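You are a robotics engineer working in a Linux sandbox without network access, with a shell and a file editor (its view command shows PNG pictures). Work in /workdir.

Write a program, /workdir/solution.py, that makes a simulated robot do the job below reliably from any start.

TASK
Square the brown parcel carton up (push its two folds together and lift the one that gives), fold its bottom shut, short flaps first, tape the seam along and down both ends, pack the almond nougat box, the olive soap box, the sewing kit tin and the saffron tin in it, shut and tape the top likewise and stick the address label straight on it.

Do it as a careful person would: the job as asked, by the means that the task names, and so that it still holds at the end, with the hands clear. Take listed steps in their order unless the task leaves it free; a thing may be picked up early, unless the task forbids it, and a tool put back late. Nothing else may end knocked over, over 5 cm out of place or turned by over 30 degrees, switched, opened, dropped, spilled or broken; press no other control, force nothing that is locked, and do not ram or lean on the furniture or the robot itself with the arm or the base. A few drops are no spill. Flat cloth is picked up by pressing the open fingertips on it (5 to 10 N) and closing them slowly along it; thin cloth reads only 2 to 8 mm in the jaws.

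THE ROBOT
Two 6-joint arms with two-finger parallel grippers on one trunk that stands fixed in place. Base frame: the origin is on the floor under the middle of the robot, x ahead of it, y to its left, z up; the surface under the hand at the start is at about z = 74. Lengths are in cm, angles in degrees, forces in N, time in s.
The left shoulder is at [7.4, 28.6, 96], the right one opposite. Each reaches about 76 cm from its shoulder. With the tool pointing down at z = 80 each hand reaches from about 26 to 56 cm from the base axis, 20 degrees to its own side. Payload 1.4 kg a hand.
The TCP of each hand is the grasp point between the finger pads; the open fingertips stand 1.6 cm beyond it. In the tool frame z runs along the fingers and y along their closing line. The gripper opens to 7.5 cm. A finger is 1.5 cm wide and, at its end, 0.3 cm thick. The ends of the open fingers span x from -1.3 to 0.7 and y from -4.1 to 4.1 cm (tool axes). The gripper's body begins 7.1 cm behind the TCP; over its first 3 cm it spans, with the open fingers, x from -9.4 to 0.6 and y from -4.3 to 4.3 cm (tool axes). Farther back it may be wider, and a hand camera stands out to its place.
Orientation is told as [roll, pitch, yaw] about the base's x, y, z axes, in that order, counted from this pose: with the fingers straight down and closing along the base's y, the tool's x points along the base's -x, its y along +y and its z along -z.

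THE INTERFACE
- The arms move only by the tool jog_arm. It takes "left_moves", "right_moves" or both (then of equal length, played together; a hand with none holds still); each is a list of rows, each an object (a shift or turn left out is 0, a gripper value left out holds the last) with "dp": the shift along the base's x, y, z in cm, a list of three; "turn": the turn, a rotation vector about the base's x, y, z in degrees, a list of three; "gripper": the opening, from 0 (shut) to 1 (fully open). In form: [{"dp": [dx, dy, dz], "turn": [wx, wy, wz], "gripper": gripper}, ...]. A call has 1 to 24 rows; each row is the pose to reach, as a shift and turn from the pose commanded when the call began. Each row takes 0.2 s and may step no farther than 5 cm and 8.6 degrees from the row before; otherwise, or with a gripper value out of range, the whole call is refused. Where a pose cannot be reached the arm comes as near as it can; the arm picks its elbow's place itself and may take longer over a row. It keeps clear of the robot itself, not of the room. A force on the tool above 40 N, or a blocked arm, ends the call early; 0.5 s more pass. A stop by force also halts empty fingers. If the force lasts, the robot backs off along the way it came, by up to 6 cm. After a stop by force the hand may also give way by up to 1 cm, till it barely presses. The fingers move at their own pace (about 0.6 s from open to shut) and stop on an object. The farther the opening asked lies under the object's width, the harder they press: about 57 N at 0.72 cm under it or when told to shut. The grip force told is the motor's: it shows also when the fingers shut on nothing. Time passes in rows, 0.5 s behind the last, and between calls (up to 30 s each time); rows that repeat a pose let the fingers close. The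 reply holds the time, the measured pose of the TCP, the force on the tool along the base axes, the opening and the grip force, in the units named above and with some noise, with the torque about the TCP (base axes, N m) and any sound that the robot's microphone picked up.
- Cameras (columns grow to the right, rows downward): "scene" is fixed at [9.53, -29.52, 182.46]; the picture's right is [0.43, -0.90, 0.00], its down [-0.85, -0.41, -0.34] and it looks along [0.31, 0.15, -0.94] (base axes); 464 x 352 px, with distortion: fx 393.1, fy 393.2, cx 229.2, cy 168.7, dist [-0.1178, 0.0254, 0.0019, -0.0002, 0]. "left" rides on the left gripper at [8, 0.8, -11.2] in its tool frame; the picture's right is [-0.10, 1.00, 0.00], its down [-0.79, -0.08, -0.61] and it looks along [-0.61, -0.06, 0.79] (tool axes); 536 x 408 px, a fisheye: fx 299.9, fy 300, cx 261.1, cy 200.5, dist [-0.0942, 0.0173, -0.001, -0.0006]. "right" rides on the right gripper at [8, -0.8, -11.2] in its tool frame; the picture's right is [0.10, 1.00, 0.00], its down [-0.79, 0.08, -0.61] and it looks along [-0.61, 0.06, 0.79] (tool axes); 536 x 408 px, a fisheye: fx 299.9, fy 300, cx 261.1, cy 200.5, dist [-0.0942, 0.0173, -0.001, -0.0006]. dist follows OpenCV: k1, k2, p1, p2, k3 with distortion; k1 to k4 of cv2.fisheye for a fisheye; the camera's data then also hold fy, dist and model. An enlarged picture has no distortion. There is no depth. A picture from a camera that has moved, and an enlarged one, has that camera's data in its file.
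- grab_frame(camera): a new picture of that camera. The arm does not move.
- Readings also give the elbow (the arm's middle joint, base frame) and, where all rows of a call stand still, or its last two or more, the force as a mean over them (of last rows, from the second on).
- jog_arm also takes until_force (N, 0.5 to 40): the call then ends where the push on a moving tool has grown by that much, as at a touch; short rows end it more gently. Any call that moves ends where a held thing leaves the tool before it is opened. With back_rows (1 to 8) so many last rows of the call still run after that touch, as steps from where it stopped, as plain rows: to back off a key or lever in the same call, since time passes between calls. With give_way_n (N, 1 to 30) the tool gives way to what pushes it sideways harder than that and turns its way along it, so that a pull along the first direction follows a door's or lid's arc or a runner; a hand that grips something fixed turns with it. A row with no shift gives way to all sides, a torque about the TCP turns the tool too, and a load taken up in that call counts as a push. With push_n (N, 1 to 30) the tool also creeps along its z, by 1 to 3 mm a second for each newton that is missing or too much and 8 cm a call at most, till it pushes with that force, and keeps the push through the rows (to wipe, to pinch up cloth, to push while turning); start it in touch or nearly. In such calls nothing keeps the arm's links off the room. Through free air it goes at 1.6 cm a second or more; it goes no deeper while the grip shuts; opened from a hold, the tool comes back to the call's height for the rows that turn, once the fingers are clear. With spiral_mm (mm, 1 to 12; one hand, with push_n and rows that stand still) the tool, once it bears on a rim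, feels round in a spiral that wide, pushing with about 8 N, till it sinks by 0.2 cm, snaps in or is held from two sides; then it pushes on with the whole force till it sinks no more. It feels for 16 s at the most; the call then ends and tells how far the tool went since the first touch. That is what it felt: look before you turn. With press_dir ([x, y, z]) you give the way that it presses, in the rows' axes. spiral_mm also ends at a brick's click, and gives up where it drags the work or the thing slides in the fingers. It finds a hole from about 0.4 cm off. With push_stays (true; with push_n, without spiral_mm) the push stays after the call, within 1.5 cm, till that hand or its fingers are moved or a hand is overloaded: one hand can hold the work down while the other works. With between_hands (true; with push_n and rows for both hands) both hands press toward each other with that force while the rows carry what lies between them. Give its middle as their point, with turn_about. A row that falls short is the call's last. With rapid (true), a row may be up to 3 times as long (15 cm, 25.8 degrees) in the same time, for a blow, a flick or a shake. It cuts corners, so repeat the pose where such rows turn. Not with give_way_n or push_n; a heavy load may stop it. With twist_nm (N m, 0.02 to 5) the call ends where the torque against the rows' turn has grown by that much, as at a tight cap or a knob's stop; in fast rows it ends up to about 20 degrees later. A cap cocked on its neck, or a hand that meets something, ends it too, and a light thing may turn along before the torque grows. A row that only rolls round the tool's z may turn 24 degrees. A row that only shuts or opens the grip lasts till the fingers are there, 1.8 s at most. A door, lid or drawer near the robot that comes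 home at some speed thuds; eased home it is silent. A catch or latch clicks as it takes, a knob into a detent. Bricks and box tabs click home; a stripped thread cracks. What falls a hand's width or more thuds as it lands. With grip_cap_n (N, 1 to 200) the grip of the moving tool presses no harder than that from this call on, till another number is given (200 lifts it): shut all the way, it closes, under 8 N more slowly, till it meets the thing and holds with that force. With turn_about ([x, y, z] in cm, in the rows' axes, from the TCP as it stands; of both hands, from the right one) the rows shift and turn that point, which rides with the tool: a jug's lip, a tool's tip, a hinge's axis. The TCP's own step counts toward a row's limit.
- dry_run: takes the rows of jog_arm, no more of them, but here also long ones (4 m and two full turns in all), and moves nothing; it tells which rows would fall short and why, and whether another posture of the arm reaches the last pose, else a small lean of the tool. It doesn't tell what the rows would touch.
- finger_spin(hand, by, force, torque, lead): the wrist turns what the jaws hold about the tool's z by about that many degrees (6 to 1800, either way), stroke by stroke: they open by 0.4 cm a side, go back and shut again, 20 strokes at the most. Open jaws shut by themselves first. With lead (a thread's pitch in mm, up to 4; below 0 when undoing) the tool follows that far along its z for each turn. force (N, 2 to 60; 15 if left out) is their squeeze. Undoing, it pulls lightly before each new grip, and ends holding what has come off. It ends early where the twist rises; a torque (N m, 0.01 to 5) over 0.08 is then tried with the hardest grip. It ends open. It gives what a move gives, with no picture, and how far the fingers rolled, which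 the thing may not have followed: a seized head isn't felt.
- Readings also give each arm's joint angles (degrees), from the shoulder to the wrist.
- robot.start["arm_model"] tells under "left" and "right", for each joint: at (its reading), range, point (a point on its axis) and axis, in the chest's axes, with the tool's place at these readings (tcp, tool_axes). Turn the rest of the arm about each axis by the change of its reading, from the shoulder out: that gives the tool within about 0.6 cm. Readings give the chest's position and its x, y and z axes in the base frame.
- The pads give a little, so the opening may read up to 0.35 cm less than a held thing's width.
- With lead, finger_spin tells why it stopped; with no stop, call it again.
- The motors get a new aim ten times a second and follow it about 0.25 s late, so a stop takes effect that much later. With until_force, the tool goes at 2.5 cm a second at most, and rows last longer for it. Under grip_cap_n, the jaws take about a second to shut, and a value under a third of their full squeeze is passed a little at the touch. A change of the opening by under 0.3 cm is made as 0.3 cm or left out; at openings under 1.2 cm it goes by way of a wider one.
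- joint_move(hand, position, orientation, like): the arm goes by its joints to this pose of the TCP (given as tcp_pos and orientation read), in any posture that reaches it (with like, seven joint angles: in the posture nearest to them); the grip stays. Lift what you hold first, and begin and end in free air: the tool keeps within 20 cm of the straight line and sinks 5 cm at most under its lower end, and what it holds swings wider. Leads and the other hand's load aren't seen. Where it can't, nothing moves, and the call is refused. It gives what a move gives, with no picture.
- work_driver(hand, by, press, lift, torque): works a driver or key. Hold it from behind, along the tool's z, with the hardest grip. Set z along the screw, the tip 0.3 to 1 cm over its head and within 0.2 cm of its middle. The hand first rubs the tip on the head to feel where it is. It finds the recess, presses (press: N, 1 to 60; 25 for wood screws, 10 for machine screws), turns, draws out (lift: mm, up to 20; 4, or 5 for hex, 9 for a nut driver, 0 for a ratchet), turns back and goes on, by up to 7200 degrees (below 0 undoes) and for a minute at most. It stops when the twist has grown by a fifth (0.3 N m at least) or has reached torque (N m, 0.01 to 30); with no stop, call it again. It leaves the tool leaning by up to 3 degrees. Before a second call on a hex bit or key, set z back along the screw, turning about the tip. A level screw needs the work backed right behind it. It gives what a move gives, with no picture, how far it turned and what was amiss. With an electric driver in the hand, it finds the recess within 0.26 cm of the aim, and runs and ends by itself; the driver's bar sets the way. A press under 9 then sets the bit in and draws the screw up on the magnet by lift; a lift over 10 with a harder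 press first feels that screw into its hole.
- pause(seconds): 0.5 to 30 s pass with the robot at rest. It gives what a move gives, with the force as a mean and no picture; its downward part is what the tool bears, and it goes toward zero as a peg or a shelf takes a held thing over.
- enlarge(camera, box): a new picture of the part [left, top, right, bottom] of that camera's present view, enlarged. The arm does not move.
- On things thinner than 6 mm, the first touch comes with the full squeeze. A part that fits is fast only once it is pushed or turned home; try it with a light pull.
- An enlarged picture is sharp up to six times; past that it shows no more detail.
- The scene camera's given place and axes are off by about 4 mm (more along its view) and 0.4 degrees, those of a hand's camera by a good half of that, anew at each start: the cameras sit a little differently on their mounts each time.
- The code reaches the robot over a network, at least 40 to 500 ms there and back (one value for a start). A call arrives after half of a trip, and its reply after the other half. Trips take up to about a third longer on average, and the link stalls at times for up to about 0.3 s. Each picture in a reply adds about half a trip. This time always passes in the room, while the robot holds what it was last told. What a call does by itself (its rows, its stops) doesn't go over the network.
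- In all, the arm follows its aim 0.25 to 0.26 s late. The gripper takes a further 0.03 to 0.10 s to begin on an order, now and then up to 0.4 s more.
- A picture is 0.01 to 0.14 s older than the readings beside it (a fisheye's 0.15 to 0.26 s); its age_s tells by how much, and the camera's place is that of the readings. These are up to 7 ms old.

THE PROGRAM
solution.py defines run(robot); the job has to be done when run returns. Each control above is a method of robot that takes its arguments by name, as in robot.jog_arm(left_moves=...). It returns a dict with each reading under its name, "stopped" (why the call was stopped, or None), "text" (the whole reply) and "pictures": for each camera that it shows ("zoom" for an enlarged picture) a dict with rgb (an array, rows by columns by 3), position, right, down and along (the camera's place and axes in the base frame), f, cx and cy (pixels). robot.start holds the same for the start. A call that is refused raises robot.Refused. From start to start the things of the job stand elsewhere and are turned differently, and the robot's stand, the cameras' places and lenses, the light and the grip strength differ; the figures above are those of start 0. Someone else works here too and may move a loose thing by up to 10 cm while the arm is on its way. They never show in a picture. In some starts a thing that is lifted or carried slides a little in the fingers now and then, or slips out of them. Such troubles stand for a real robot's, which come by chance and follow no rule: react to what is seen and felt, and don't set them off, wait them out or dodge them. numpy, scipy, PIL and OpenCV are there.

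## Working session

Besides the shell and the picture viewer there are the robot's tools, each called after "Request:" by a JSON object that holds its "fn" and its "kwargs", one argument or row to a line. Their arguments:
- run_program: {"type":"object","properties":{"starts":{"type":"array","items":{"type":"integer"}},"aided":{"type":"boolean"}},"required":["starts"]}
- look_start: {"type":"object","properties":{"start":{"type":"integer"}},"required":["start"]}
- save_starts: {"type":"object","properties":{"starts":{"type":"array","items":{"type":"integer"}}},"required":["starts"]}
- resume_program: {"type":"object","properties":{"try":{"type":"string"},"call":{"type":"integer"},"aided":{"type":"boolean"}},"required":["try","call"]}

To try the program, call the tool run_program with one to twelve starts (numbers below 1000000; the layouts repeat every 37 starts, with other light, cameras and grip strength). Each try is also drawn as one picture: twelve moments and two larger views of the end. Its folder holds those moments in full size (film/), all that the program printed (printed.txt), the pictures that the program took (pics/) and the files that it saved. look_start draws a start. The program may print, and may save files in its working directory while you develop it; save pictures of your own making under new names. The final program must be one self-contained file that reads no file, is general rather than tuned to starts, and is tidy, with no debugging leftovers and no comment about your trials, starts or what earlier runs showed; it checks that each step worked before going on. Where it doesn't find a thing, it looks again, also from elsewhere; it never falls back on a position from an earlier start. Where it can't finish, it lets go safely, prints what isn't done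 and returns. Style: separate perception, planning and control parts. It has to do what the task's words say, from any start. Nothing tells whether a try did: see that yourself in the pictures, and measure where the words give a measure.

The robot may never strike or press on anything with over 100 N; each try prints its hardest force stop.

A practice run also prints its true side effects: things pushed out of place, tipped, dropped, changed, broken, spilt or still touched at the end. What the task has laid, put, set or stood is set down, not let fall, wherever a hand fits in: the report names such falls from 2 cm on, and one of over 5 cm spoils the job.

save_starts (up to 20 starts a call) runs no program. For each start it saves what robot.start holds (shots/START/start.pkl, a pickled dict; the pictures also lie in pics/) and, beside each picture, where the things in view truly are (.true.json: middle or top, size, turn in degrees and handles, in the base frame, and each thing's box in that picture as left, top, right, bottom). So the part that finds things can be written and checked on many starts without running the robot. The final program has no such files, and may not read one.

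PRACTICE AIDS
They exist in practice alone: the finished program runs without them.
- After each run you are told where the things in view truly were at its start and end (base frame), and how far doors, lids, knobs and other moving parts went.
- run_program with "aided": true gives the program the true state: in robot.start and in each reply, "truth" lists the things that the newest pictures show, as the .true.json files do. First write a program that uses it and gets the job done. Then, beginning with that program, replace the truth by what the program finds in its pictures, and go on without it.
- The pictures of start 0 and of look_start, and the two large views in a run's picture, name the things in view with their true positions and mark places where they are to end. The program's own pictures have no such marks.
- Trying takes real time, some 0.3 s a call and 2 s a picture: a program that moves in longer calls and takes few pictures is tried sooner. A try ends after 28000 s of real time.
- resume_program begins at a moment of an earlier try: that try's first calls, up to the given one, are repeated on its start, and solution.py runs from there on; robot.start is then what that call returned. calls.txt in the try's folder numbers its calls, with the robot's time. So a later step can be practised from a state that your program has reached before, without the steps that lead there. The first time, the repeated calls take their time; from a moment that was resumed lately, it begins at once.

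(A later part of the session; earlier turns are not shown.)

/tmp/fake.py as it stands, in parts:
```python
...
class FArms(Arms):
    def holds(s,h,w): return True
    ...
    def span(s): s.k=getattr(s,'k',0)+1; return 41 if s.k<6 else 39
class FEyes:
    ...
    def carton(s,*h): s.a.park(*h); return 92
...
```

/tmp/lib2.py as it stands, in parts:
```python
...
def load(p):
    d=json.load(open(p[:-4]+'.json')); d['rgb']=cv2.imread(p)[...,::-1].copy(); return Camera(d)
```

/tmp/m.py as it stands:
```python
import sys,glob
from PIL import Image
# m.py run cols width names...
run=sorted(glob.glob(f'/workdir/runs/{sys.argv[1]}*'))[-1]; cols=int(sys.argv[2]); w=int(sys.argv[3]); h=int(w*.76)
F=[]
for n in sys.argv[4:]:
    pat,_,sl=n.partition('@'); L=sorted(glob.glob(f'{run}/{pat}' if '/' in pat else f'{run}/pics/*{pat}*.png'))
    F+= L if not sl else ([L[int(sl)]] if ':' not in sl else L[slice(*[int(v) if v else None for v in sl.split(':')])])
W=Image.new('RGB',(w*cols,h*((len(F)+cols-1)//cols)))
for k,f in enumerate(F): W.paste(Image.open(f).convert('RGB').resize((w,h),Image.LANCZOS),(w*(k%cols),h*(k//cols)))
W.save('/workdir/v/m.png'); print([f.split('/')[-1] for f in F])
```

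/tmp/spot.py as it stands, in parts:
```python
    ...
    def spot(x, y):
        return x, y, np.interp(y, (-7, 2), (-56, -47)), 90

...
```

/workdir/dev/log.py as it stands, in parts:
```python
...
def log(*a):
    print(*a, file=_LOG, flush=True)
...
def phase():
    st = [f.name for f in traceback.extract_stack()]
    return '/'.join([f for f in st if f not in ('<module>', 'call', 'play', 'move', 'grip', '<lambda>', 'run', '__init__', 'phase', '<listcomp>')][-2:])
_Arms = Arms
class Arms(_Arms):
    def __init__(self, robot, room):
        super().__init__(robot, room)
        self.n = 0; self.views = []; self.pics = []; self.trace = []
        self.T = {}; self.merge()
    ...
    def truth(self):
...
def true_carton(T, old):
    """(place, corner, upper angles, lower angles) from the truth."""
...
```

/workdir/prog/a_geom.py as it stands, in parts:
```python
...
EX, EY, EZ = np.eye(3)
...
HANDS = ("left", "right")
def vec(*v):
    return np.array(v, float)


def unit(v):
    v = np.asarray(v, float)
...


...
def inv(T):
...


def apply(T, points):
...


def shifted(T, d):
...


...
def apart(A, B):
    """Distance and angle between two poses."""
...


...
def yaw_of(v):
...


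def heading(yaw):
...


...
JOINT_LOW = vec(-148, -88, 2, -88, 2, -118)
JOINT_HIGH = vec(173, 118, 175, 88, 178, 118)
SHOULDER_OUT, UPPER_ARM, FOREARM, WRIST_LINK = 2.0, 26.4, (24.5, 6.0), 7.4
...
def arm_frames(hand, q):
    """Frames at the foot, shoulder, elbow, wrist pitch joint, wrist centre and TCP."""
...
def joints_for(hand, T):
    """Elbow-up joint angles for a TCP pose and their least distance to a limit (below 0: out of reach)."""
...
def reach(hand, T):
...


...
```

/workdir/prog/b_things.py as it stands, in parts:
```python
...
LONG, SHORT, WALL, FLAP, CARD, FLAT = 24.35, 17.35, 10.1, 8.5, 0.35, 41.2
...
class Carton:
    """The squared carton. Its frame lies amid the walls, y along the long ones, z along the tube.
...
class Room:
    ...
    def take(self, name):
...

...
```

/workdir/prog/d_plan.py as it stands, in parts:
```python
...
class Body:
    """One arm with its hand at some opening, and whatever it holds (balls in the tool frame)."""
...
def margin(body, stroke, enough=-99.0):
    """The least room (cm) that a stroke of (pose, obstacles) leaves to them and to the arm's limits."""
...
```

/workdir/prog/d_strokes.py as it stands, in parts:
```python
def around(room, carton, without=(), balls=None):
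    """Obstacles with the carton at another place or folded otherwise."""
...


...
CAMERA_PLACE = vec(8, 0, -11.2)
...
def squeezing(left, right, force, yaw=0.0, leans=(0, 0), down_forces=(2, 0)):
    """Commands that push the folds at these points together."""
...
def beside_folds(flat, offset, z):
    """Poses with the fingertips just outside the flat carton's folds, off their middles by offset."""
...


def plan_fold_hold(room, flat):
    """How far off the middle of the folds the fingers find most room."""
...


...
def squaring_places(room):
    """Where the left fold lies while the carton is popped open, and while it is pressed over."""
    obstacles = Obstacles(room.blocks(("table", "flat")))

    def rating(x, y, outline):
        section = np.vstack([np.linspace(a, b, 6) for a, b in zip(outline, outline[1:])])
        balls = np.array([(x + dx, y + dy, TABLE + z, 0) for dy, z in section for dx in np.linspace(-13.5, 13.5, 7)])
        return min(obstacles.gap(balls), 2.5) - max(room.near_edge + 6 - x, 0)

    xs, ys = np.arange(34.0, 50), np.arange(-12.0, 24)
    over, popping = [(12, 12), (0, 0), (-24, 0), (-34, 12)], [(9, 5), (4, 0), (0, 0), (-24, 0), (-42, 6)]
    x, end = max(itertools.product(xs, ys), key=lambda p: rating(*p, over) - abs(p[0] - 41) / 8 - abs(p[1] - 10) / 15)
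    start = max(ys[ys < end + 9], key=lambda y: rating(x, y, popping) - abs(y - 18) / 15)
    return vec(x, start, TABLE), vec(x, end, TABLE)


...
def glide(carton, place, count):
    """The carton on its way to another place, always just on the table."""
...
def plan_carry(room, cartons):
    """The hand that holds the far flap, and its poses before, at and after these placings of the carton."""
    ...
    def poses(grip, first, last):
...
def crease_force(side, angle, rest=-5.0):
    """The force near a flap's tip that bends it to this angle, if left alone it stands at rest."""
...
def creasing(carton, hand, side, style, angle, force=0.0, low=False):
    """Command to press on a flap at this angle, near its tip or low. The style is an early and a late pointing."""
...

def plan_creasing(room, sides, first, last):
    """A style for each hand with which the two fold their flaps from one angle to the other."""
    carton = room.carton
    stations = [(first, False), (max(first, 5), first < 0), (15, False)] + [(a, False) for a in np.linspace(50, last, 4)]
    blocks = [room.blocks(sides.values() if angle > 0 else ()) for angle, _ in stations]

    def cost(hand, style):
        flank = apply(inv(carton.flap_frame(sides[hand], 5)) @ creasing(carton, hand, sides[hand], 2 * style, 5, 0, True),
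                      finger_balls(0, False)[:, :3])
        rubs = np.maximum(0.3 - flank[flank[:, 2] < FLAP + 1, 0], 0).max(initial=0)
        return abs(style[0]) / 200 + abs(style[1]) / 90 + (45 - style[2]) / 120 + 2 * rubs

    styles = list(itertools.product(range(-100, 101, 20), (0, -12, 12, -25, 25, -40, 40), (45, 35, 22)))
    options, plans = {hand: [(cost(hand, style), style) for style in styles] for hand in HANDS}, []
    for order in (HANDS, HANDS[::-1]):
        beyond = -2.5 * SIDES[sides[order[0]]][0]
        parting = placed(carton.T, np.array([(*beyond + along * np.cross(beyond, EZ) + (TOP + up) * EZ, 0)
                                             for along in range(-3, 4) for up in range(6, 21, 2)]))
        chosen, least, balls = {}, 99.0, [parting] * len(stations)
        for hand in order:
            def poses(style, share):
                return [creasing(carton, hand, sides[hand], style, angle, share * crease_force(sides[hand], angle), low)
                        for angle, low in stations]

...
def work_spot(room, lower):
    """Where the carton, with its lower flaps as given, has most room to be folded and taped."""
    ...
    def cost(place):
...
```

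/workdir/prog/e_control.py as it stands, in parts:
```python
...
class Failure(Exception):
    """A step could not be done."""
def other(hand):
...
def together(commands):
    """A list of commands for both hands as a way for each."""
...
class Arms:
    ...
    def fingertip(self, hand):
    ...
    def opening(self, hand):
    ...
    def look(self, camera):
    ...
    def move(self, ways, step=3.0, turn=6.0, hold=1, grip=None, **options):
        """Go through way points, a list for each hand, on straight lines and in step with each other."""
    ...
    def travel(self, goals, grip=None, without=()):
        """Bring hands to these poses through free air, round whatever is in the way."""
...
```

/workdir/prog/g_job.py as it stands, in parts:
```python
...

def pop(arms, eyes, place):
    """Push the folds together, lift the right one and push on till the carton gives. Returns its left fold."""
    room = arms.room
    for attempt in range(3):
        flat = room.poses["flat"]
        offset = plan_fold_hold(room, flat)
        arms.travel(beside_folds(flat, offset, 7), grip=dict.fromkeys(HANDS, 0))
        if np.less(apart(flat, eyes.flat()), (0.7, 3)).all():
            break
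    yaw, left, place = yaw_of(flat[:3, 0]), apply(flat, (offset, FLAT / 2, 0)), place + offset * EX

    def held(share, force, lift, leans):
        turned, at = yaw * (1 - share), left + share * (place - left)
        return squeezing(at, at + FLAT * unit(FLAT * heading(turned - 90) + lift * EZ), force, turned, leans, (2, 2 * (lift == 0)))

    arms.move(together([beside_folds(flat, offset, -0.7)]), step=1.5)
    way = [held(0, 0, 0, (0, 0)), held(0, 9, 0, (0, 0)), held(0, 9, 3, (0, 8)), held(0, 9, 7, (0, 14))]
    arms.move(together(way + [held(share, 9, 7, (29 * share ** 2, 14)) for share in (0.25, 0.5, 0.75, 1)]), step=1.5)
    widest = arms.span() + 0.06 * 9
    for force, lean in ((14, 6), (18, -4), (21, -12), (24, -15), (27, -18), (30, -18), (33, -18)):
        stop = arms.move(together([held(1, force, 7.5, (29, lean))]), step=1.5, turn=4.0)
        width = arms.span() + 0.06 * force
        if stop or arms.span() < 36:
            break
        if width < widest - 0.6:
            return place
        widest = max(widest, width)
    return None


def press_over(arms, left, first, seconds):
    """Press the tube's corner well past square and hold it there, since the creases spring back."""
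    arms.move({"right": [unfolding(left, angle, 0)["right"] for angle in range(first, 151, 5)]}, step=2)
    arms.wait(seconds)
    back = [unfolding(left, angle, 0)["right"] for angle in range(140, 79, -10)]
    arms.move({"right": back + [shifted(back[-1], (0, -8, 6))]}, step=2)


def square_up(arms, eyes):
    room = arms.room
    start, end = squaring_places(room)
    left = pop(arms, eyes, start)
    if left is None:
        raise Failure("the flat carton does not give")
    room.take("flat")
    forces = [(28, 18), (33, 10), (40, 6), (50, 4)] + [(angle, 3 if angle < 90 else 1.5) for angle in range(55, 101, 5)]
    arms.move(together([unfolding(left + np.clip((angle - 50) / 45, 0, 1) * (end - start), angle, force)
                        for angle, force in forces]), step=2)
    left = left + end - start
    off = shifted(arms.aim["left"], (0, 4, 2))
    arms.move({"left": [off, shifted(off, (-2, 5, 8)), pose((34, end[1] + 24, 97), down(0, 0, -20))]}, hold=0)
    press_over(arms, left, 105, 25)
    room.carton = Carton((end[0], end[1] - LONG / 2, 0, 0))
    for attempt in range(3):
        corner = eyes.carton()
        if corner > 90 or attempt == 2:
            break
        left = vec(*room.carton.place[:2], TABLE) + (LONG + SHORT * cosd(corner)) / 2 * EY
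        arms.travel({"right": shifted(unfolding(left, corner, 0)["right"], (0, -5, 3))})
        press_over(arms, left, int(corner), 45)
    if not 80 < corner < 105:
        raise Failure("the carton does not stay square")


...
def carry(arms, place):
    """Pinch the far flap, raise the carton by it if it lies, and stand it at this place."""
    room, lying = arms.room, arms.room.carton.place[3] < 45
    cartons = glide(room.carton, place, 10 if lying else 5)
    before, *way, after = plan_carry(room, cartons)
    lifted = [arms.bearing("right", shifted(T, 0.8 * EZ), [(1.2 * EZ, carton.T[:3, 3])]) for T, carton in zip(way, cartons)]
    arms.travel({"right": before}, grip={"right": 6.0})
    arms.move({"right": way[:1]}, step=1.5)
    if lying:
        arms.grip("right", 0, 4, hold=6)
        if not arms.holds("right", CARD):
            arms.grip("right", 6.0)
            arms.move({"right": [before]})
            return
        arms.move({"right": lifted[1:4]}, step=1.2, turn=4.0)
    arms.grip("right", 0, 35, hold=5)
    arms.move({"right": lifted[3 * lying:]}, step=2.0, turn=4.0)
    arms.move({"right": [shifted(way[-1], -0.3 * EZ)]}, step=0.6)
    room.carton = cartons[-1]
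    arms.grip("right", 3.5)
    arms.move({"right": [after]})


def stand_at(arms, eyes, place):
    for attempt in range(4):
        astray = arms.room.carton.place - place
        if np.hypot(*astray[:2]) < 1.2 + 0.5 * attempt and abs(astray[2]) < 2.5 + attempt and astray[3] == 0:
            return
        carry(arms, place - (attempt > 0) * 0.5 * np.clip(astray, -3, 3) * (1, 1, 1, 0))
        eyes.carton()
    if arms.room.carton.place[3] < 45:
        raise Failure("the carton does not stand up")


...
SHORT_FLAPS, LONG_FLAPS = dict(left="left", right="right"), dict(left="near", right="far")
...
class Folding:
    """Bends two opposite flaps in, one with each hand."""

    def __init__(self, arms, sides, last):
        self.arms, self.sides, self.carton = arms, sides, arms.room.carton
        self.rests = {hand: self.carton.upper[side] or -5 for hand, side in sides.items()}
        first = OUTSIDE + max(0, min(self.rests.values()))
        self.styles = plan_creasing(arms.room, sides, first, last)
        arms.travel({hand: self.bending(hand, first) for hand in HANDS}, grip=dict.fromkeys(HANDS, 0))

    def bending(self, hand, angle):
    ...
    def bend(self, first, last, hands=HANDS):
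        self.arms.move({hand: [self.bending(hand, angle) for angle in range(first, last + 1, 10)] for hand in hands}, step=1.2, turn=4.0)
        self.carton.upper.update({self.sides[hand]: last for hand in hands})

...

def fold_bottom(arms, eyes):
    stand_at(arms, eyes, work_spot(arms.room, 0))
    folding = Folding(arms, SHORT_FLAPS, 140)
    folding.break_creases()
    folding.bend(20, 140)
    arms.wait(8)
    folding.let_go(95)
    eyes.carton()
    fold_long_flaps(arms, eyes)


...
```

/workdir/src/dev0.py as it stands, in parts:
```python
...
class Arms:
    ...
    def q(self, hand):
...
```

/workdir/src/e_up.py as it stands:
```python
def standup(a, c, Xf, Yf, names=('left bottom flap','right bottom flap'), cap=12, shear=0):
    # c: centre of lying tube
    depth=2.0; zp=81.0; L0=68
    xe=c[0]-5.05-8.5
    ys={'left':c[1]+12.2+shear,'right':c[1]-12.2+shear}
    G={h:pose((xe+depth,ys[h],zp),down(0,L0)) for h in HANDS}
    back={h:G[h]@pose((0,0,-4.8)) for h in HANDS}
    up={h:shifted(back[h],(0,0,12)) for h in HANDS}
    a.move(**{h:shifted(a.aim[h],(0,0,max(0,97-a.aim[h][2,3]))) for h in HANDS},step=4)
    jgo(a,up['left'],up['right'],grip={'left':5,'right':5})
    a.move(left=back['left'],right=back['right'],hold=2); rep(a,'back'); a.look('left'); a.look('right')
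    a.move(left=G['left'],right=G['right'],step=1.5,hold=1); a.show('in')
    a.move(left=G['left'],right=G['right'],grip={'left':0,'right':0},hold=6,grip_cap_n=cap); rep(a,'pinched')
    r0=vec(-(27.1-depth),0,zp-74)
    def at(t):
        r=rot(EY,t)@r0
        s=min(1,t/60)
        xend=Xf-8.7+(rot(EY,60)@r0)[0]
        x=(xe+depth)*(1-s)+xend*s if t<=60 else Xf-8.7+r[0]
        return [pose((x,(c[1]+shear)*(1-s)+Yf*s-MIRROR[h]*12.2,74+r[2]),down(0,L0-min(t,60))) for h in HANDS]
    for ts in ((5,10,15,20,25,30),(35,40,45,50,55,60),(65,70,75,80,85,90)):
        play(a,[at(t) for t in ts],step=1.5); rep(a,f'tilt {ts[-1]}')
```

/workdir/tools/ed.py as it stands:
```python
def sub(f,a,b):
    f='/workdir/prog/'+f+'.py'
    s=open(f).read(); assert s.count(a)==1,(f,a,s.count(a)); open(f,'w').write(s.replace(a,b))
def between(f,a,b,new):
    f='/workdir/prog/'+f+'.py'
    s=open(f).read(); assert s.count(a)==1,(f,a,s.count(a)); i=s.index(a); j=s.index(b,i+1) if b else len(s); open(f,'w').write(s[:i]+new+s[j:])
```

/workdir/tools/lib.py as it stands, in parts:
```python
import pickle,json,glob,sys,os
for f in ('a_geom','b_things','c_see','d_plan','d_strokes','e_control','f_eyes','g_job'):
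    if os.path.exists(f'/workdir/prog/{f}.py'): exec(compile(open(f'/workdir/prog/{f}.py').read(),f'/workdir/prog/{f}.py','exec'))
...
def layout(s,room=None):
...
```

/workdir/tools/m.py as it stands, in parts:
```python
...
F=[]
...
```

```bash
cd /workdir; cat > tools/tr.py <<'EOF'
exec(open('/tmp/lib.py').read())
# tr.py run first last [hands] [c]
run=sorted(glob.glob(f'/workdir/runs/{sys.argv[1]}*'))[-1]; TR=pickle.load(open(run+'/trace.pkl','rb'))
hs=[h for h in HANDS if h[0] in (sys.argv[4] if len(sys.argv)>4 else 'lr')]
for e in TR:
    if int(sys.argv[2])<=e['n']<=int(sys.argv[3]):
        C=np.eye(4)
        if len(sys.argv)>5: C=shifted(inv(Carton(*e['room']['carton']).T),-5.05*EZ)
        s=f"[{e['n']}] t{e['t']:.0f} {e['phase'].split('/')[-1][:10]}"
        for h in hs:
            T,A=C@e['at'][h],C@e['aim'][h]; f=lambda v:','.join(f'{x:.1f}' for x in v); g=lambda v:','.join(f'{x:.0f}' for x in v)
            s+=f" | {h[0]} tip {f(apply(T,(-.3,0,1.6)))} cmd {f(apply(A,(-.3,0,1.6)))} z({f(T[:3,2])}) F {g(C[:3,:3]@e['F'][h])} o{e['opening'][h]}"
        print(s)
EOF
python3 tools/tr.py 130_start8 22 30 r; python3 tools/tr.py 130_start9 23 30 r;  python3 tools/tr.py 130_start4 6 12; for s in 7 0; do python3 tools/tr.py 130_start$s 35 46 lr c; done
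```

```text
[23] t82 travel | r tip 26.3,-7.2,91.4 cmd 26.2,-7.2,91.2 z(0.9,0.4,-0.2) F 0,0,3 o5.98
[24] t84 carry | r tip 31.1,-7.2,91.3 cmd 31.2,-7.1,91.2 z(0.9,0.4,-0.2) F -1,-1,1 o5.98
[25] t89 carry | r tip 31.2,-7.1,91.3 cmd 31.2,-7.1,91.2 z(0.9,0.4,-0.2) F 0,1,1 o0.83
[26] t91 carry | r tip 31.2,-7.1,91.3 cmd 31.2,-7.1,91.2 z(0.9,0.4,-0.2) F -1,1,0 o6.05
[27] t92 carry | r tip 26.4,-7.2,91.3 cmd 26.2,-7.2,91.2 z(0.9,0.4,-0.2) F 2,-1,0 o6.05
[29] t103 travel | r tip 18.8,-50.9,104.9 cmd 18.6,-50.9,104.8 z(0.3,-0.4,-0.9) F 1,-1,2 o6.05
[24] t77 travel | r tip 25.8,-3.4,93.4 cmd 25.9,-4.5,91.3 z(0.8,0.5,-0.1) F -3,0,8 o5.98
[25] t78 true_up | r tip 25.9,-4.1,91.8 cmd 25.9,-4.1,91.8 z(0.8,0.5,-0.2) F -2,0,8 o5.98
[26] t79 carry | r tip 26.8,-4.5,91.4 cmd 26.8,-4.5,91.4 z(0.8,0.5,-0.2) F -1,-1,1 o5.98
[27] t84 carry | r tip 27.0,-5.2,90.4 cmd 26.8,-4.5,91.4 z(0.9,0.5,-0.2) F 0,-0,2 o1.36
[28] t85 carry | r tip 26.9,-5.4,89.6 cmd 26.8,-4.5,91.4 z(0.8,0.5,-0.2) F 0,1,1 o6.05
[29] t86 carry | r tip 26.5,-5.8,89.7 cmd 25.9,-4.5,91.3 z(0.9,0.5,-0.2) F 4,3,-3 o6.05
[30] t88 travel | r tip 26.5,-5.8,89.7 cmd 26.5,-5.8,89.7 z(0.9,0.5,-0.2) F 4,2,-4 o6.05
[6] t9 travel | l tip 41.0,5.7,81.2 cmd 41.1,5.5,81.0 z(0.1,-0.0,-1.0) F -2,2,-0 o0.0 | r tip 28.9,-37.4,81.1 cmd 28.8,-37.4,81.0 z(0.1,-0.0,-1.0) F -0,-0,0 o0.0
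[10] t11 pop | l tip 41.3,5.4,74.3 cmd 41.1,5.5,73.3 z(0.1,-0.0,-1.0) F -0,1,5 o0.0 | r tip 28.9,-37.4,74.0 cmd 28.8,-37.4,73.3 z(0.1,-0.0,-1.0) F -1,1,12 o0.0
[11] t17 pop | l tip 43.9,-6.1,76.4 cmd 44.0,-6.1,76.5 z(0.1,-0.6,-0.8) F 1,-1,0 o0.0 | r tip 42.7,-38.1,81.3 cmd 42.7,-37.9,81.3 z(0.0,0.4,-0.9) F -3,2,-0 o0.0
[12] t18 pop | l tip 43.6,-8.3,78.1 cmd 43.9,-8.7,78.8 z(0.1,-0.7,-0.7) F -1,1,-1 o0.0 | r tip 41.9,-35.1,81.4 cmd 41.9,-35.0,81.5 z(0.0,0.4,-0.9) F 2,-1,0 o0.0
[37] t113 travel | l tip -0.2,16.0,5.7 cmd -0.3,16.1,5.5 z(0.6,-0.5,-0.5) F 1,0,0 o0.0 | r tip -0.1,-16.3,5.7 cmd -0.0,-16.3,5.6 z(0.0,0.7,-0.7) F 1,1,2 o0.0
[38] t118 break_crea | l tip -0.5,12.9,3.4 cmd -0.4,11.2,3.4 z(0.6,-0.5,-0.5) F -2,1,-1 o0.0 | r tip -0.2,-7.1,2.2 cmd -0.0,-5.9,2.7 z(-0.0,0.6,-0.8) F 1,-6,0 o0.0
[39] t120 break_crea | l tip -0.5,13.2,3.3 cmd -0.3,13.2,3.1 z(0.6,-0.5,-0.5) F -1,-2,-1 o0.0 | r tip 0.1,-10.3,6.4 cmd 0.0,-10.4,6.3 z(-0.0,0.7,-0.7) F -1,3,0 o0.0
[40] t124 break_crea | l tip -0.4,4.8,3.1 cmd -0.8,3.9,2.2 z(0.3,-0.4,-0.8) F 0,2,2 o0.0 | r tip 0.0,-10.3,2.6 cmd -0.0,-9.9,3.1 z(0.0,0.7,-0.7) F -0,1,-1 o0.0
[41] t126 break_crea | l tip 0.2,9.9,6.6 cmd 0.2,10.0,6.9 z(0.6,-0.5,-0.6) F -3,-3,-2 o0.0 | r tip -0.1,-10.7,3.1 cmd 0.0,-10.8,3.1 z(0.0,0.7,-0.7) F 0,-1,0 o0.0
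[43] t133 bend | l tip 4.7,10.9,2.1 cmd -0.5,10.1,-5.7 z(0.4,-0.1,-0.9) F 3,-2,18 o0.0 | r tip 2.5,-7.0,-0.3 cmd -0.1,-12.2,-6.5 z(0.1,0.4,-0.9) F 4,-8,17 o0.0
[45] t145 let_go | l tip 0.5,5.3,6.0 cmd 0.4,5.1,5.9 z(0.3,-0.3,-0.9) F -3,-1,-1 o0.0 | r tip -0.1,-4.9,5.7 cmd 0.0,-4.9,6.4 z(0.0,0.7,-0.7) F 0,-0,-2 o0.0
[36] t118 travel | l tip -0.8,15.9,5.9 cmd -0.6,15.8,5.7 z(0.6,-0.3,-0.7) F -3,-3,-2 o0.0 | r tip 0.1,-16.3,5.7 cmd 0.0,-16.3,5.6 z(-0.0,0.7,-0.7) F 1,3,3 o0.0
[37] t123 break_crea | l tip 0.2,11.6,4.1 cmd 0.2,10.7,4.2 z(0.6,-0.3,-0.7) F 3,4,0 o0.0 | r tip 0.1,-5.8,3.6 cmd 0.0,-5.9,2.7 z(0.0,0.7,-0.7) F -1,-3,2 o0.0
[38] t125 break_crea | l tip 0.1,12.7,4.1 cmd 0.1,13.0,4.0 z(0.6,-0.3,-0.7) F -1,-1,-0 o0.0 | r tip -0.0,-10.1,6.4 cmd -0.0,-10.4,6.3 z(-0.0,0.7,-0.7) F 1,1,-1 o0.0
[40] t132 break_crea | l tip -0.0,4.6,3.8 cmd -0.8,3.9,2.1 z(0.4,-0.3,-0.9) F -2,-1,3 o0.0 | r tip 0.1,-10.1,2.8 cmd 0.0,-9.9,3.1 z(0.0,0.7,-0.7) F -0,-0,1 o0.0
[41] t135 break_crea | l tip 0.7,10.0,7.2 cmd 0.8,10.1,7.5 z(0.6,-0.3,-0.7) F -6,-5,-4 o0.0 | r tip 0.0,-10.6,3.2 cmd -0.0,-10.8,3.1 z(-0.0,0.7,-0.7) F 1,1,0 o0.0
[43] t143 bend | l tip -0.2,8.2,-4.9 cmd -0.4,10.1,-5.6 z(0.2,-0.2,-1.0) F -3,-5,2 o0.0 | r tip 0.2,-9.7,-5.7 cmd 0.1,-12.2,-6.5 z(0.0,0.2,-1.0) F -1,4,0 o0.0
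[45] t155 let_go | l tip 0.4,5.2,6.0 cmd 0.4,5.3,5.8 z(0.3,-0.3,-0.9) F -2,-3,-2 o0.0 | r tip 0.0,-4.9,5.9 cmd -0.0,-4.9,6.4 z(-0.0,0.7,-0.7) F 0,-1,-1 o0.0
```

```bash
cd /workdir; ls runs/130_start7/film; python3 /tmp/m.py 130_start7 3 520 'film/*@3:9'
```

```text
00_0s.png
01_8s.png
02_21s.png
03_62s.png
04_75s.png
05_91s.png
06_102s.png
07_126s.png
08_151s.png
09_178s.png
10_203s.png
11_232s.png
['03_62s.png', '04_75s.png', '05_91s.png', '06_102s.png', '07_126s.png', '08_151s.png']
```

View /workdir/v/m.png

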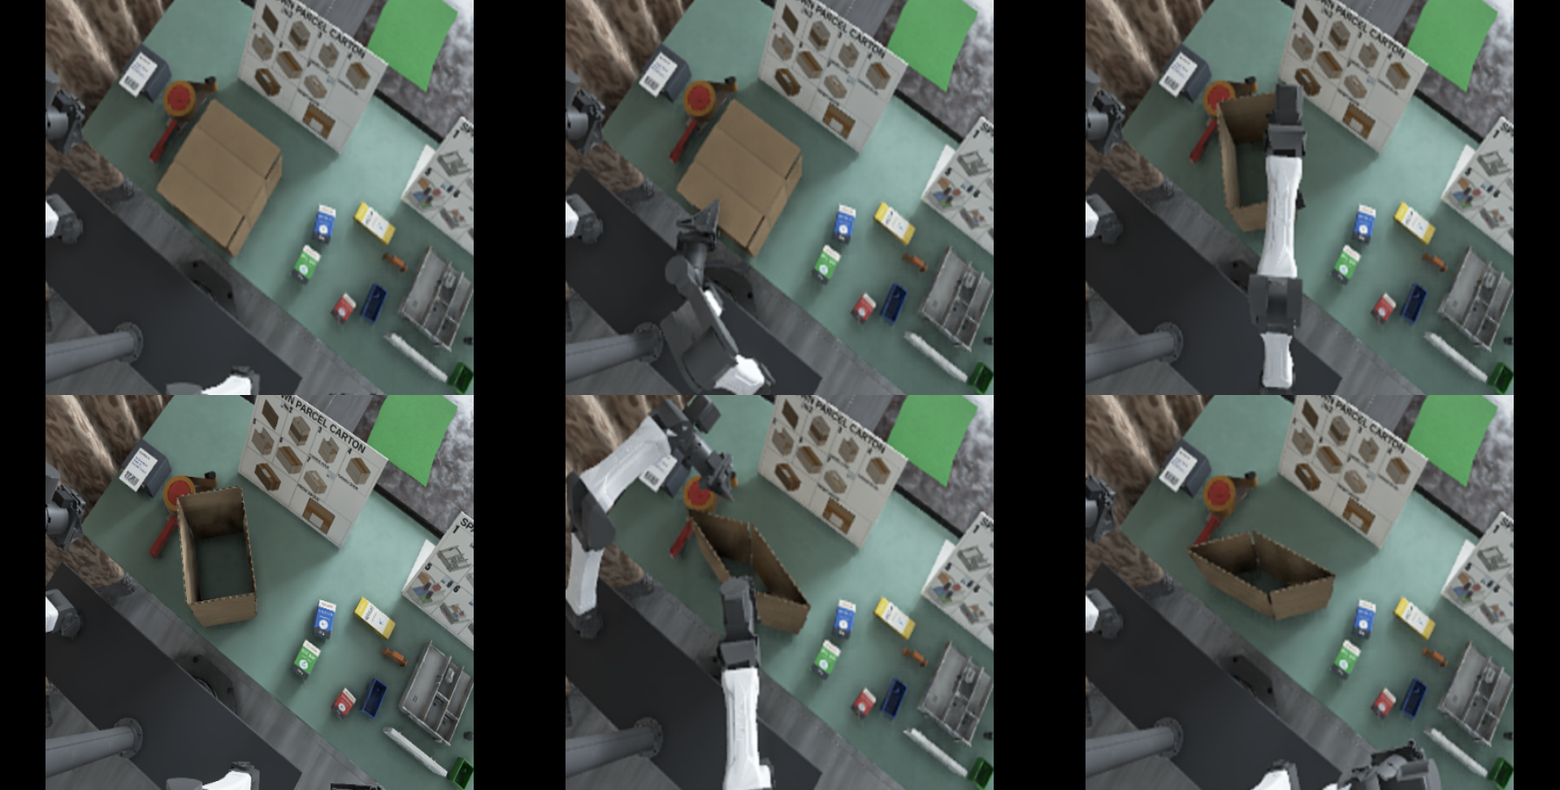

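```bash
cd /workdir; cat > /tmp/t1.py <<'EOF'
exec(open('/tmp/lib.py').read())
for run,ns in (('130_start9',(24,25,26,30,36,37)),('130_start8',(23,24)),('130_start7',(23,24,25)),('130_start0',(23,24)),('130_start22',(23,24,159,160))):
    for e in pickle.load(open(f'/workdir/runs/{run}/trace.pkl','rb')):
        if e['n'] in ns:
            h='left' if e['n']>100 else 'right'
            T=e['at'][h]; q,_=joints_for(h,T); F=arm_frames(h,q)
            print(run,e['n'],q.round(),'elbow',F[2][:3,3].round(),'pitch',F[3][:3,3].round(1),'wrist',F[4][:3,3].round(1),'cam',apply(T,CAMERA_PLACE).round(1),'motor',apply(F[3],(7.4,0,6.5)).round(1),'x',T[:3,0].round(1))
EOF
python3 /tmp/t1.py; grep -n "^2[3-6]\b" runs/130_start9/calls.txt | cut -c1-200; python3 /tmp/m.py 130_start9 2 700 'film/*@4:6'
```

```text
130_start9 24 [ 83.  11. 169. -80. 141. -72.] elbow [  7. -23. 122.] pitch [  7.5 -16.9  97.4] wrist [ 8.4 -9.7 96.1] cam [ 19.3 -17.2  93.3] motor [  8.5  -8.6 102.5] x [ 0.5 -0.8 -0.2]
130_start9 25 [ 83.  13. 169. -78. 140. -72.] elbow [  7. -22. 122.] pitch [  7.6 -17.1  96.9] wrist [  8.5 -10.   95.1] cam [ 19.3 -17.8  92.7] motor [  8.7  -8.4 101.4] x [ 0.5 -0.9 -0.1]
130_start9 26 [ 80.  14. 169. -78. 138. -73.] elbow [  7. -22. 122.] pitch [  8.2 -17.3  96.8] wrist [  9.4 -10.3  94.9] cam [ 20.2 -18.2  92.8] motor [  9.7  -8.6 101.2] x [ 0.5 -0.9 -0.1]
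130_start9 30 [ 81.  14. 169. -71. 142. -70.] elbow [  7. -22. 122.] pitch [  7.9 -17.2  96.9] wrist [  9.  -10.4  94.1] cam [ 19.3 -19.   92.4] motor [  9.3  -8.  100.2] x [ 0.5 -0.9 -0. ]
130_start9 36 [ 78.  -8. 167. -41. 129. -59.] elbow [  6. -32. 122.] pitch [  8.7 -17.7 101.3] wrist [ 10.1 -11.3  97.9] cam [ 20.5 -18.8  93.4] motor [ 10.8  -8.3 103.6] x [ 0.5 -0.8 -0.2]
130_start9 37 [ 77.  -8. 166. -41. 130. -59.] elbow [  6. -31. 122.] pitch [  9.  -17.1 101.7] wrist [ 10.5 -10.7  98.4] cam [ 20.7 -18.3  93.9] motor [ 11.2  -7.8 104.2] x [ 0.5 -0.9 -0.2]
130_start8 23 [ 84.   8. 168. -63. 150. -66.] elbow [  7. -24. 122.] pitch [  7.5 -16.7  98.1] wrist [ 8.2 -9.9 95.2] cam [ 17.5 -19.5  93.3] motor [  8.5  -7.4 101.2] x [ 0.4 -0.9 -0.1]
130_start8 24 [ 71.  13. 166. -72. 138. -73.] elbow [  9. -23. 122.] pitch [ 10.7 -16.6  97.3] wrist [13.  -9.9 95.2] cam [ 22.3 -19.6  93.2] motor [ 13.6  -8.1 101.4] x [ 0.4 -0.9 -0.1]
130_start7 23 [ 83.  19. 155. -68. 141. -71.] elbow [  7. -19. 121.] pitch [  8.3 -11.1  97.1] wrist [ 9.1 -4.1 95. ] cam [ 19.9 -12.   92.7] motor [  9.4  -2.3 101.3] x [ 0.5 -0.9 -0.1]
130_start7 24 [ 73.  21. 153. -70. 131. -75.] elbow [  9. -19. 121.] pitch [ 11.9 -10.9  96.9] wrist [14.  -4.1 95.1] cam [ 24.7 -12.   92.8] motor [ 14.4  -2.6 101.4] x [ 0.5 -0.9 -0.1]
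130_start7 25 [ 73.  21. 153. -72. 131. -76.] elbow [  9. -19. 121.] pitch [ 11.9 -10.8  96.8] wrist [14.  -3.9 95.3] cam [ 24.8 -11.8  93.1] motor [ 14.4  -2.6 101.6] x [ 0.5 -0.9 -0.1]
130_start0 23 [ 84.  17. 158. -68. 141. -70.] elbow [  7. -20. 121.] pitch [  7.8 -12.3  97.3] wrist [ 8.5 -5.3 95.2] cam [ 19.3 -13.1  92.8] motor [  8.7  -3.4 101.4] x [ 0.5 -0.9 -0.1]
130_start0 24 [ 73.  20. 156. -72. 131. -74.] elbow [  9. -19. 121.] pitch [ 11.3 -12.2  96.8] wrist [13.4 -5.4 94.9] cam [ 24.2 -13.2  92.6] motor [ 13.9  -3.8 101.2] x [ 0.5 -0.9 -0.1]
130_start22 23 [ 83.  13. 168. -75. 140. -71.] elbow [  7. -22. 122.] pitch [  7.7 -16.8  97.1] wrist [ 8.6 -9.7 95.1] cam [ 19.5 -17.5  92.8] motor [  8.9  -8.  101.4] x [ 0.5 -0.9 -0.1]
130_start22 24 [ 70.  17. 166. -80. 127. -76.] elbow [  9. -21. 121.] pitch [ 11.  -16.5  96.6] wrist [13.5 -9.7 94.9] cam [ 24.4 -17.5  92.6] motor [ 14.   -8.4 101.3] x [ 0.5 -0.9 -0.1]
130_start22 159 [74. 72. 35. 16. 94. 51.] elbow [ 13.   4. 104.] pitch [ 20.  -20.4 102.5] wrist [ 21.7 -26.3  98.3] cam [ 12.9 -29.5  88.5] motor [ 22.6 -29.8 103.8] x [-0.8  0.1 -0.6]
130_start22 160 [74. 72. 35. 17. 94. 51.] elbow [ 13.   4. 104.] pitch [ 20.  -20.4 102.5] wrist [ 21.7 -26.4  98.4] cam [ 12.9 -29.5  88.5] motor [ 22.6 -29.8 103.8] x [-0.8  0.1 -0.6]
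23:23 72.5 s jog_arm
24:24 77.1 s jog_arm
25:25 78.2 s jog_arm
26:26 79.0 s jog_arm
['04_73s.png', '05_84s.png']
```

View /workdir/v/m.png

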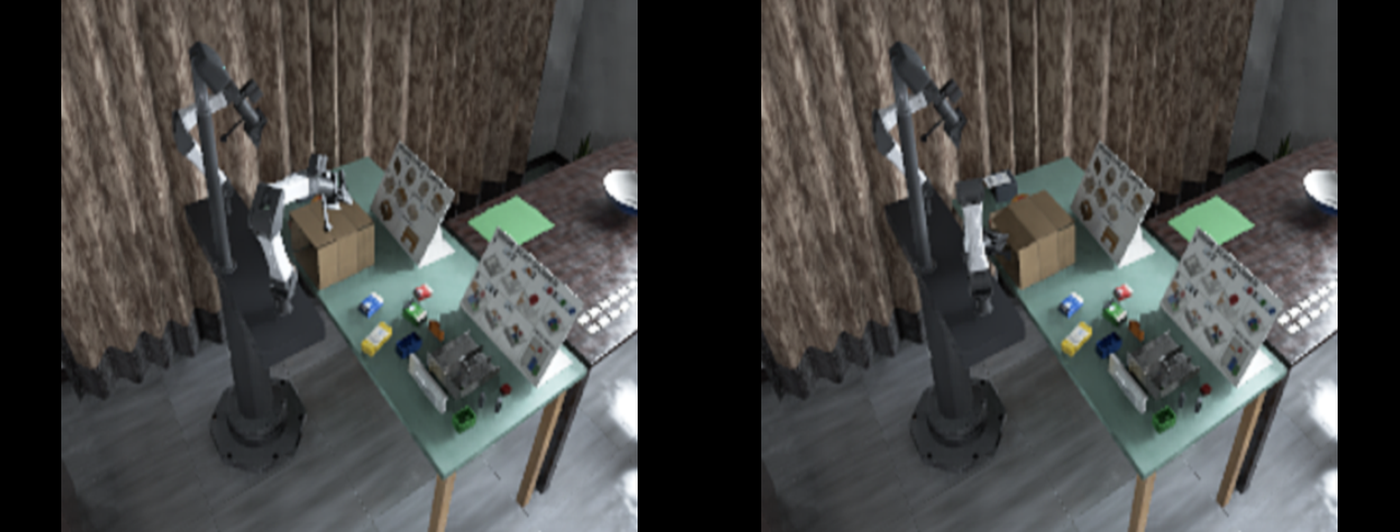

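```bash
cd /workdir; for s in 7 0 4 8 9 22; do echo $s $(stat -c '%y' runs/130_start$s/solution.py runs/130_start$s/log.txt runs/130_start$s/film.png $(ls -t runs/130_start$s/pics/*.png | head -1) $(ls -tr runs/130_start$s/pics/*.png | head -1) | cut -c12-19) $(ls runs/130_start$s/pics/*.png | wc -l); done; nproc; tail -3 runs/130_start0/calls.txt
```

```text
7 00:15:58 00:24:18 00:00:00 00:00:00 00:00:00 20
0 00:15:30 00:55:54 00:00:00 00:00:00 00:00:00 114
4 00:15:30 00:16:11 00:00:00 00:00:00 00:00:00 10
8 00:15:28 00:21:33 00:00:00 00:00:00 00:00:00 20
9 00:15:59 00:21:32 00:00:00 00:00:00 00:00:00 20
22 00:15:30 00:30:56 00:00:00 00:00:00 00:00:00 55
2
370 969.7 s jog_arm
371 969.8 s grab_frame
372 970.1 s enlarge
```

```bash
cd /workdir; python3 - <<'EOF'
exec(open('/workdir/tools/ed.py').read())
sub('a_geom','JOINT_HIGH = vec(173, 118, 175,','JOINT_HIGH = vec(173, 118, 167,')
sub('g_job','''        if not arms.holds("right", CARD):
            arms.grip''','''        if not 0.15 < arms.opening("right") < 2.5:
            arms.grip''')
sub('d_strokes','abs(p[0] - 41) / 8 - abs(p[1] - 10) / 15','abs(p[0] - 43) / 8 - abs(p[1] - 12) / 15')
between('g_job','def pop(','def press_over','''def pop(arms, eyes, place, firmness):
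    """Push the folds together, lift the right one and push on till the carton gives. Returns its left fold."""
    room = arms.room
    for attempt in range(3):
        flat = room.poses["flat"]
        offset = plan_fold_hold(room, flat)
        arms.travel(beside_folds(flat, offset, 7), grip=dict.fromkeys(HANDS, 0))
        if np.less(apart(flat, eyes.flat()), (0.7, 3)).all():
            break
    yaw, left, place = yaw_of(flat[:3, 0]), apply(flat, (offset, FLAT / 2, 0)), place + offset * EX

    def held(share, force, lift, leans):
        turned, at = yaw * (1 - share), left + share * (place - left)
        return squeezing(at, at + FLAT * unit(FLAT * heading(turned - 90) + lift * EZ), force, turned, leans, (2, 2 * (lift == 0)))

    arms.move(together([beside_folds(flat, offset, -0.7)]), step=1.5)
    slope = 14 + 4 * firmness
    for way in ([held(0, 0, 0, (0, 0)), held(0, 9, 0, (0, 4))], [held(0, 9, 0, (0, 8)), held(0, 9, 3, (0, slope))],
                [held(share, 9, 7, (29 * share ** 2, slope)) for share in (0, 0.25, 0.5, 0.75, 1)]):
        arms.move(together(way), step=1.5, turn=4.0)
        if abs(arms.span() - FLAT) > 2.5:
            return None
    widest = arms.span() + 0.06 * 9
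    for force, lean in ((14, 6), (18, -4), (21, -12), (24, -15), (27, -18), (30, -18), (33, -18)):
        stop = arms.move(together([held(1, force, 7.5, (29, lean))]), step=1.5, turn=4.0)
        width = arms.span() + 0.06 * force
        if stop or arms.span() < 36:
            break
        if width < widest - 0.6:
            return place
        widest = max(widest, width)
    return None


''')
sub('g_job','''    left = pop(arms, eyes, start)
    if left is None:
        raise Failure("the flat carton does not give")
''','''    for attempt in range(4):
        left = pop(arms, eyes, start, attempt)
        if left is not None:
            break
        arms.move({hand: [shifted(arms.at(hand), 5 * EZ)] for hand in HANDS})
        eyes.flat()
    else:
        raise Failure("the flat carton does not give")
''')
sub('d_strokes','''def plan_creasing(room, sides, first, last):
    """A style for each hand with which the two fold their flaps from one angle to the other."""''','''def plan_creasing(room, sides, first, last, spread):
    """A style for each hand with which the two fold their flaps from one angle to the other.

    If the right hand begins with its fingers spread, both of them have to meet the flap."""''')
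sub('d_strokes','''    options, plans = {hand: [(cost(hand, style), style) for style in styles] for hand in HANDS}, []
''','''    options, plans = {hand: [(cost(hand, style), style) for style in styles] for hand in HANDS}, []
    options["right"] = [option for option in options["right"] if not (spread and any(option[1][:2]))]
''')
sub('g_job','''    def __init__(self, arms, sides, last):''','''    def __init__(self, arms, sides, last, spread=0.0):''')
sub('g_job','''        self.styles = plan_creasing(arms.room, sides, first, last)
        arms.travel({hand: self.bending(hand, first) for hand in HANDS}, grip=dict.fromkeys(HANDS, 0))
''','''        self.styles = plan_creasing(arms.room, sides, first, last, spread)
        arms.travel({hand: self.bending(hand, first) for hand in HANDS}, grip=dict(left=0, right=spread))
''')
sub('g_job','''range(first, last + 1, 10)] for hand in hands}, step=1.2, turn=4.0)''','''range(first, last + 1, 10)] for hand in hands},
                       step=1.2, turn=4.0, grip=dict.fromkeys(hands, 0))''')
sub('g_job','''def fold_bottom(arms, eyes):
    stand_at(arms, eyes, work_spot(arms.room, 0))
    folding = Folding(arms, SHORT_FLAPS, 140)
''','''def fold_bottom(arms, eyes):
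    """Till its short flaps are in, the tube collapses at a push, unless two spread fingers keep a wall from turning."""
    stand_at(arms, eyes, work_spot(arms.room, 0))
    folding = Folding(arms, SHORT_FLAPS, 140, 7.0)
''')
EOF
cat > dev/probe.py <<'EOF'
_play = Arms.play
def play(self, rows, grip=None, **o):
    s = _play(self, rows, grip, **o); ph = phase().split('/')[-1]
    if ph in PROBE:
        self.look('scene'); self.pics.pop(); T = self.truth()
        if ph in ('pop', 'square_up'):
            w = T.get('left wall') or T.get('right wall') or {}; b = T.get('back wall', {}); i = T.get('inside', {})
            log(f'  [{self.n}] {ph} span {self.span():.1f} L', self.fingertip('left').round(1), 'R', self.fingertip('right').round(1), 'now', w.get('now'), 'in', i.get('top'), i.get('yaw'), 'backz', b.get('centre', [0] * 3)[2])
        else:
            tc = true_carton(T, self.room.carton); C = inv(self.room.carton.T)
            if tc: log(f'  [{self.n}] {ph}', np.round(tc[0] - self.room.carton.place, 1)[:3], 'c', tc[1], 'tilt', tc[4], tc[2], *[np.round(apply(C, self.fingertip(h)) - 5.05 * EZ, 1) for h in rows])
    return s
Arms.play = play
EOF
sed -i "s/'<listcomp>')\]/'<listcomp>', '_run_code')]/" dev/log.py
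cat > /tmp/t1.py <<'EOF'
exec(open('/tmp/lib.py').read())
for s in range(int(sys.argv[1]),37,2):
    room=layout(s); a,b=squaring_places(room); room.take('flat'); spot=work_spot(room,0)
    c=Carton((b[0],b[1]-LONG/2+2,0,0)); room.carton=c; cs=glide(c,spot,10); P=plan_carry(room,cs)
    m=margin(Body('right',6),list(zip(P,[around(room,x) for x in [cs[0],*cs,cs[-1]]])))
    room.carton=cs[-1]; st=plan_creasing(room,SHORT_FLAPS,-27,140,7)
    print(s,a[:2],b[1],spot[:3],'carry',round(m,1),st,[round(min(reach(h,creasing(room.carton,h,h,st[h],x,crease_force(h,x))) for x in (-27,0,20,60))) for h in HANDS],flush=True)
EOF
export OMP_NUM_THREADS=1 OPENBLAS_NUM_THREADS=1; (python3 /tmp/t1.py 0 > /tmp/f0.txt 2>&1 &  python3 /tmp/t1.py 1 > /tmp/f1.txt 2>&1; wait); cat /tmp/f0.txt /tmp/f1.txt | sed "s/'left': //;s/'right': //;s/, /,/g"
```

```text
0 [43. 10.] 11.0 [ 42.   2. -46.] carry 1.2 {(0,0,45,0,0,45),(60,40,45,0,12,15)} [11,38]
2 [43. 20.] 14.0 [ 42.   2. -46.] carry 1.2 {(0,0,45,0,0,45),(60,40,45,0,12,15)} [11,38]
4 [41. -2.] -2.0 [ 42.  -2. -46.] carry 0.8 {(0,0,45,0,0,45),(60,40,45,0,12,15)} [13,35]
6 [43.  6.] 5.0 [ 42.  -2. -52.] carry 1.3 {(80,40,22,40,25,45),(0,0,45,0,0,35)} [10,34]
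8 [43.  2.] 3.0 [ 43.  -6. -55.] carry 1.3 {(0,40,45,20,25,35),(0,0,45,0,0,35)} [-4,33]
10 [43. 16.] 12.0 [ 42.   2. -46.] carry 1.2 {(0,0,45,0,0,45),(60,40,45,0,12,15)} [11,38]
12 [43.  4.] 4.0 [ 42.  -3. -52.] carry 1.3 {(80,40,22,40,25,45),(0,0,45,0,0,35)} [10,34]
14 [42. 20.] 15.0 [ 41.   4. -46.] carry 1.9 {(0,0,45,0,0,45),(60,40,45,0,12,15)} [11,38]
16 [38. 16.] 12.0 [ 42.   2. -46.] carry 1.2 {(0,0,45,0,0,45),(60,40,45,0,12,15)} [11,38]
18 [43. 14.] 12.0 [ 42.   2. -46.] carry 1.2 {(0,0,45,0,0,45),(60,40,45,0,12,15)} [11,38]
20 [42. 16.] 12.0 [ 41.   2. -46.] carry 1.5 {(0,0,45,0,0,45),(60,40,45,0,12,15)} [16,37]
22 [41.  5.] 6.0 [ 40.   0. -43.] carry 1.4 {(0,0,45,0,0,45),(0,25,35,0,12,35)} [5,34]
24 [43. 14.] 12.0 [ 42.   2. -46.] carry 1.2 {(0,0,45,0,0,45),(60,40,45,0,12,15)} [11,38]
26 [43.  5.] 6.0 [ 42.   0. -46.] carry 1.5 {(0,0,45,0,0,45),(60,40,45,0,12,15)} [12,36]
28 [43. 12.] 12.0 [ 44.   2. -46.] carry 1.9 {(0,0,45,0,0,45),(40,40,45,20,12,15)} [5,40]
30 [43. 11.] 12.0 [ 44.   2. -46.] carry 1.9 {(0,0,45,0,0,45),(40,40,45,20,12,15)} [5,40]
32 [43.  9.] 10.0 [ 42.   2. -46.] carry 1.2 {(0,0,45,0,0,45),(60,40,45,0,12,15)} [11,38]
34 [43.  9.] 11.0 [ 42.   3. -46.] carry 1.5 {(0,0,45,0,0,45),(60,40,45,0,12,15)} [10,38]
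36 [43. -1.] -1.0 [ 43.  -7. -55.] carry 1.3 {(0,40,45,20,25,35),(0,0,45,0,0,35)} [-4,32]
1 [43.  6.] 6.0 [ 42.  -2. -52.] carry 1.5 {(80,40,22,40,25,45),(0,0,45,0,0,35)} [10,34]
3 [43. 16.] 12.0 [ 44.   2. -46.] carry 1.9 {(0,0,45,0,0,45),(40,40,45,20,12,15)} [5,40]
5 [43. 15.] 12.0 [ 42.   2. -46.] carry 1.2 {(0,0,45,0,0,45),(60,40,45,0,12,15)} [11,38]
7 [43. 11.] 11.0 [ 42.   2. -46.] carry 1.2 {(0,0,45,0,0,45),(60,40,45,0,12,15)} [11,38]
9 [43.  3.] 4.0 [ 42.  -3. -55.] carry 1.3 {(0,40,45,20,25,35),(0,0,45,0,0,35)} [2,34]
11 [43.  0.] 1.0 [ 43.  -7. -55.] carry 1.3 {(0,40,45,20,25,35),(0,0,45,0,0,35)} [-4,32]
13 [42. 14.] 12.0 [ 41.   5. -43.] carry 1.9 {(0,0,45,0,0,45),(40,40,45,0,12,35)} [11,40]
15 [43.  5.] 6.0 [ 43.   0. -49.] carry 1.5 {(80,40,22,40,25,45),(0,0,45,0,0,35)} [14,37]
17 [42.  4.] 8.0 [ 47.  -5. -49.] carry 1.5 {(-20,40,45,20,25,35),(0,0,45,0,0,35)} [-2,39]
19 [41. 15.] 12.0 [ 41.   2. -46.] carry 1.5 {(0,0,45,0,0,45),(60,40,45,0,12,15)} [16,37]
21 [43. 10.] 11.0 [ 42.   1. -46.] carry 1.5 {(0,0,45,0,0,45),(60,40,45,0,12,15)} [12,37]
23 [43. 13.] 12.0 [ 42.   2. -46.] carry 1.2 {(0,0,45,0,0,45),(60,40,45,0,12,15)} [11,38]
25 [43.  8.] 9.0 [ 42.   2. -46.] carry 1.2 {(0,0,45,0,0,45),(60,40,45,0,12,15)} [11,38]
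27 [43.  4.] 5.0 [ 42.  -2. -52.] carry 1.3 {(80,40,22,40,25,45),(0,0,45,0,0,35)} [10,34]
29 [43. -1.] 0.0 [ 44.  -5. -52.] carry 1.3 {(0,40,45,20,25,35),(0,0,45,0,0,35)} [1,34]
31 [43.  1.] 2.0 [ 42.  -7. -58.] carry 1.3 {(0,40,35,20,25,35),(0,0,45,0,0,35)} [1,31]
33 [43. 14.] 12.0 [ 42.   2. -46.] carry 1.2 {(0,0,45,0,0,45),(60,40,45,0,12,15)} [11,38]
35 [43. 18.] 12.0 [ 43.   2. -46.] carry 1.9 {(0,0,45,0,0,45),(40,40,45,20,12,15)} [10,39]
```

```bash
cd /workdir; cat > /tmp/t1.py <<'EOF'
exec(open('/tmp/lib.py').read())
room=layout(7); room.take('flat'); room.take('gun')
for x,y in eval(sys.argv[1]):
  for yaw in (0,-15,-25,-35):
    room.carton=Carton((x,y,yaw,90)); st=plan_creasing(room,SHORT_FLAPS,-27,140,7)
    print(x,y,yaw,st['left'],st['right'],[round(min(reach(h,creasing(room.carton,h,h,st[h],x,crease_force(h,x))) for x in (-27,0,20,60))) for h in HANDS],flush=True)
EOF
export OMP_NUM_THREADS=1 OPENBLAS_NUM_THREADS=1; (python3 /tmp/t1.py "(42,2),(39,2)" > /tmp/f0.txt 2>&1 &  python3 /tmp/t1.py "(42,-6),(47,-5)" > /tmp/f1.txt 2>&1; wait); cat /tmp/f0.txt /tmp/f1.txt | sed "s/, /,/g"
```

```text
42 2 0 (0,0,45,0,0,35) (0,0,45,0,0,35) [14,20]
42 2 -15 (0,12,45,0,0,35) (0,0,45,0,0,35) [14,41]
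42 2 -25 (0,25,45,0,0,35) (0,0,45,0,0,35) [13,48]
42 2 -35 (0,25,45,0,12,35) (0,0,45,0,0,45) [5,41]
39 2 0 (0,0,45,0,0,35) (0,0,45,0,0,35) [16,23]
39 2 -15 (0,12,45,0,0,35) (0,0,45,0,0,35) [17,41]
39 2 -25 (0,12,35,0,0,35) (0,0,45,0,0,45) [6,43]
39 2 -35 (0,25,45,0,12,35) (0,0,45,0,0,35) [9,37]
42 -6 0 (0,0,45,0,0,35) (0,0,45,0,0,35) [26,7]
42 -6 -15 (0,12,45,0,0,35) (0,0,45,0,0,35) [22,26]
42 -6 -25 (0,12,35,0,12,35) (0,0,45,0,0,35) [7,37]
42 -6 -35 (0,25,45,0,12,35) (0,0,45,0,0,45) [18,40]
47 -5 0 (0,0,45,0,0,35) (0,0,45,0,0,35) [18,3]
47 -5 -15 (0,12,45,0,12,35) (0,0,45,0,0,35) [15,27]
47 -5 -25 (0,25,45,0,12,35) (0,0,45,0,0,35) [20,40]
47 -5 -35 (60,40,45,40,25,45) (0,0,45,0,0,35) [21,48]
```

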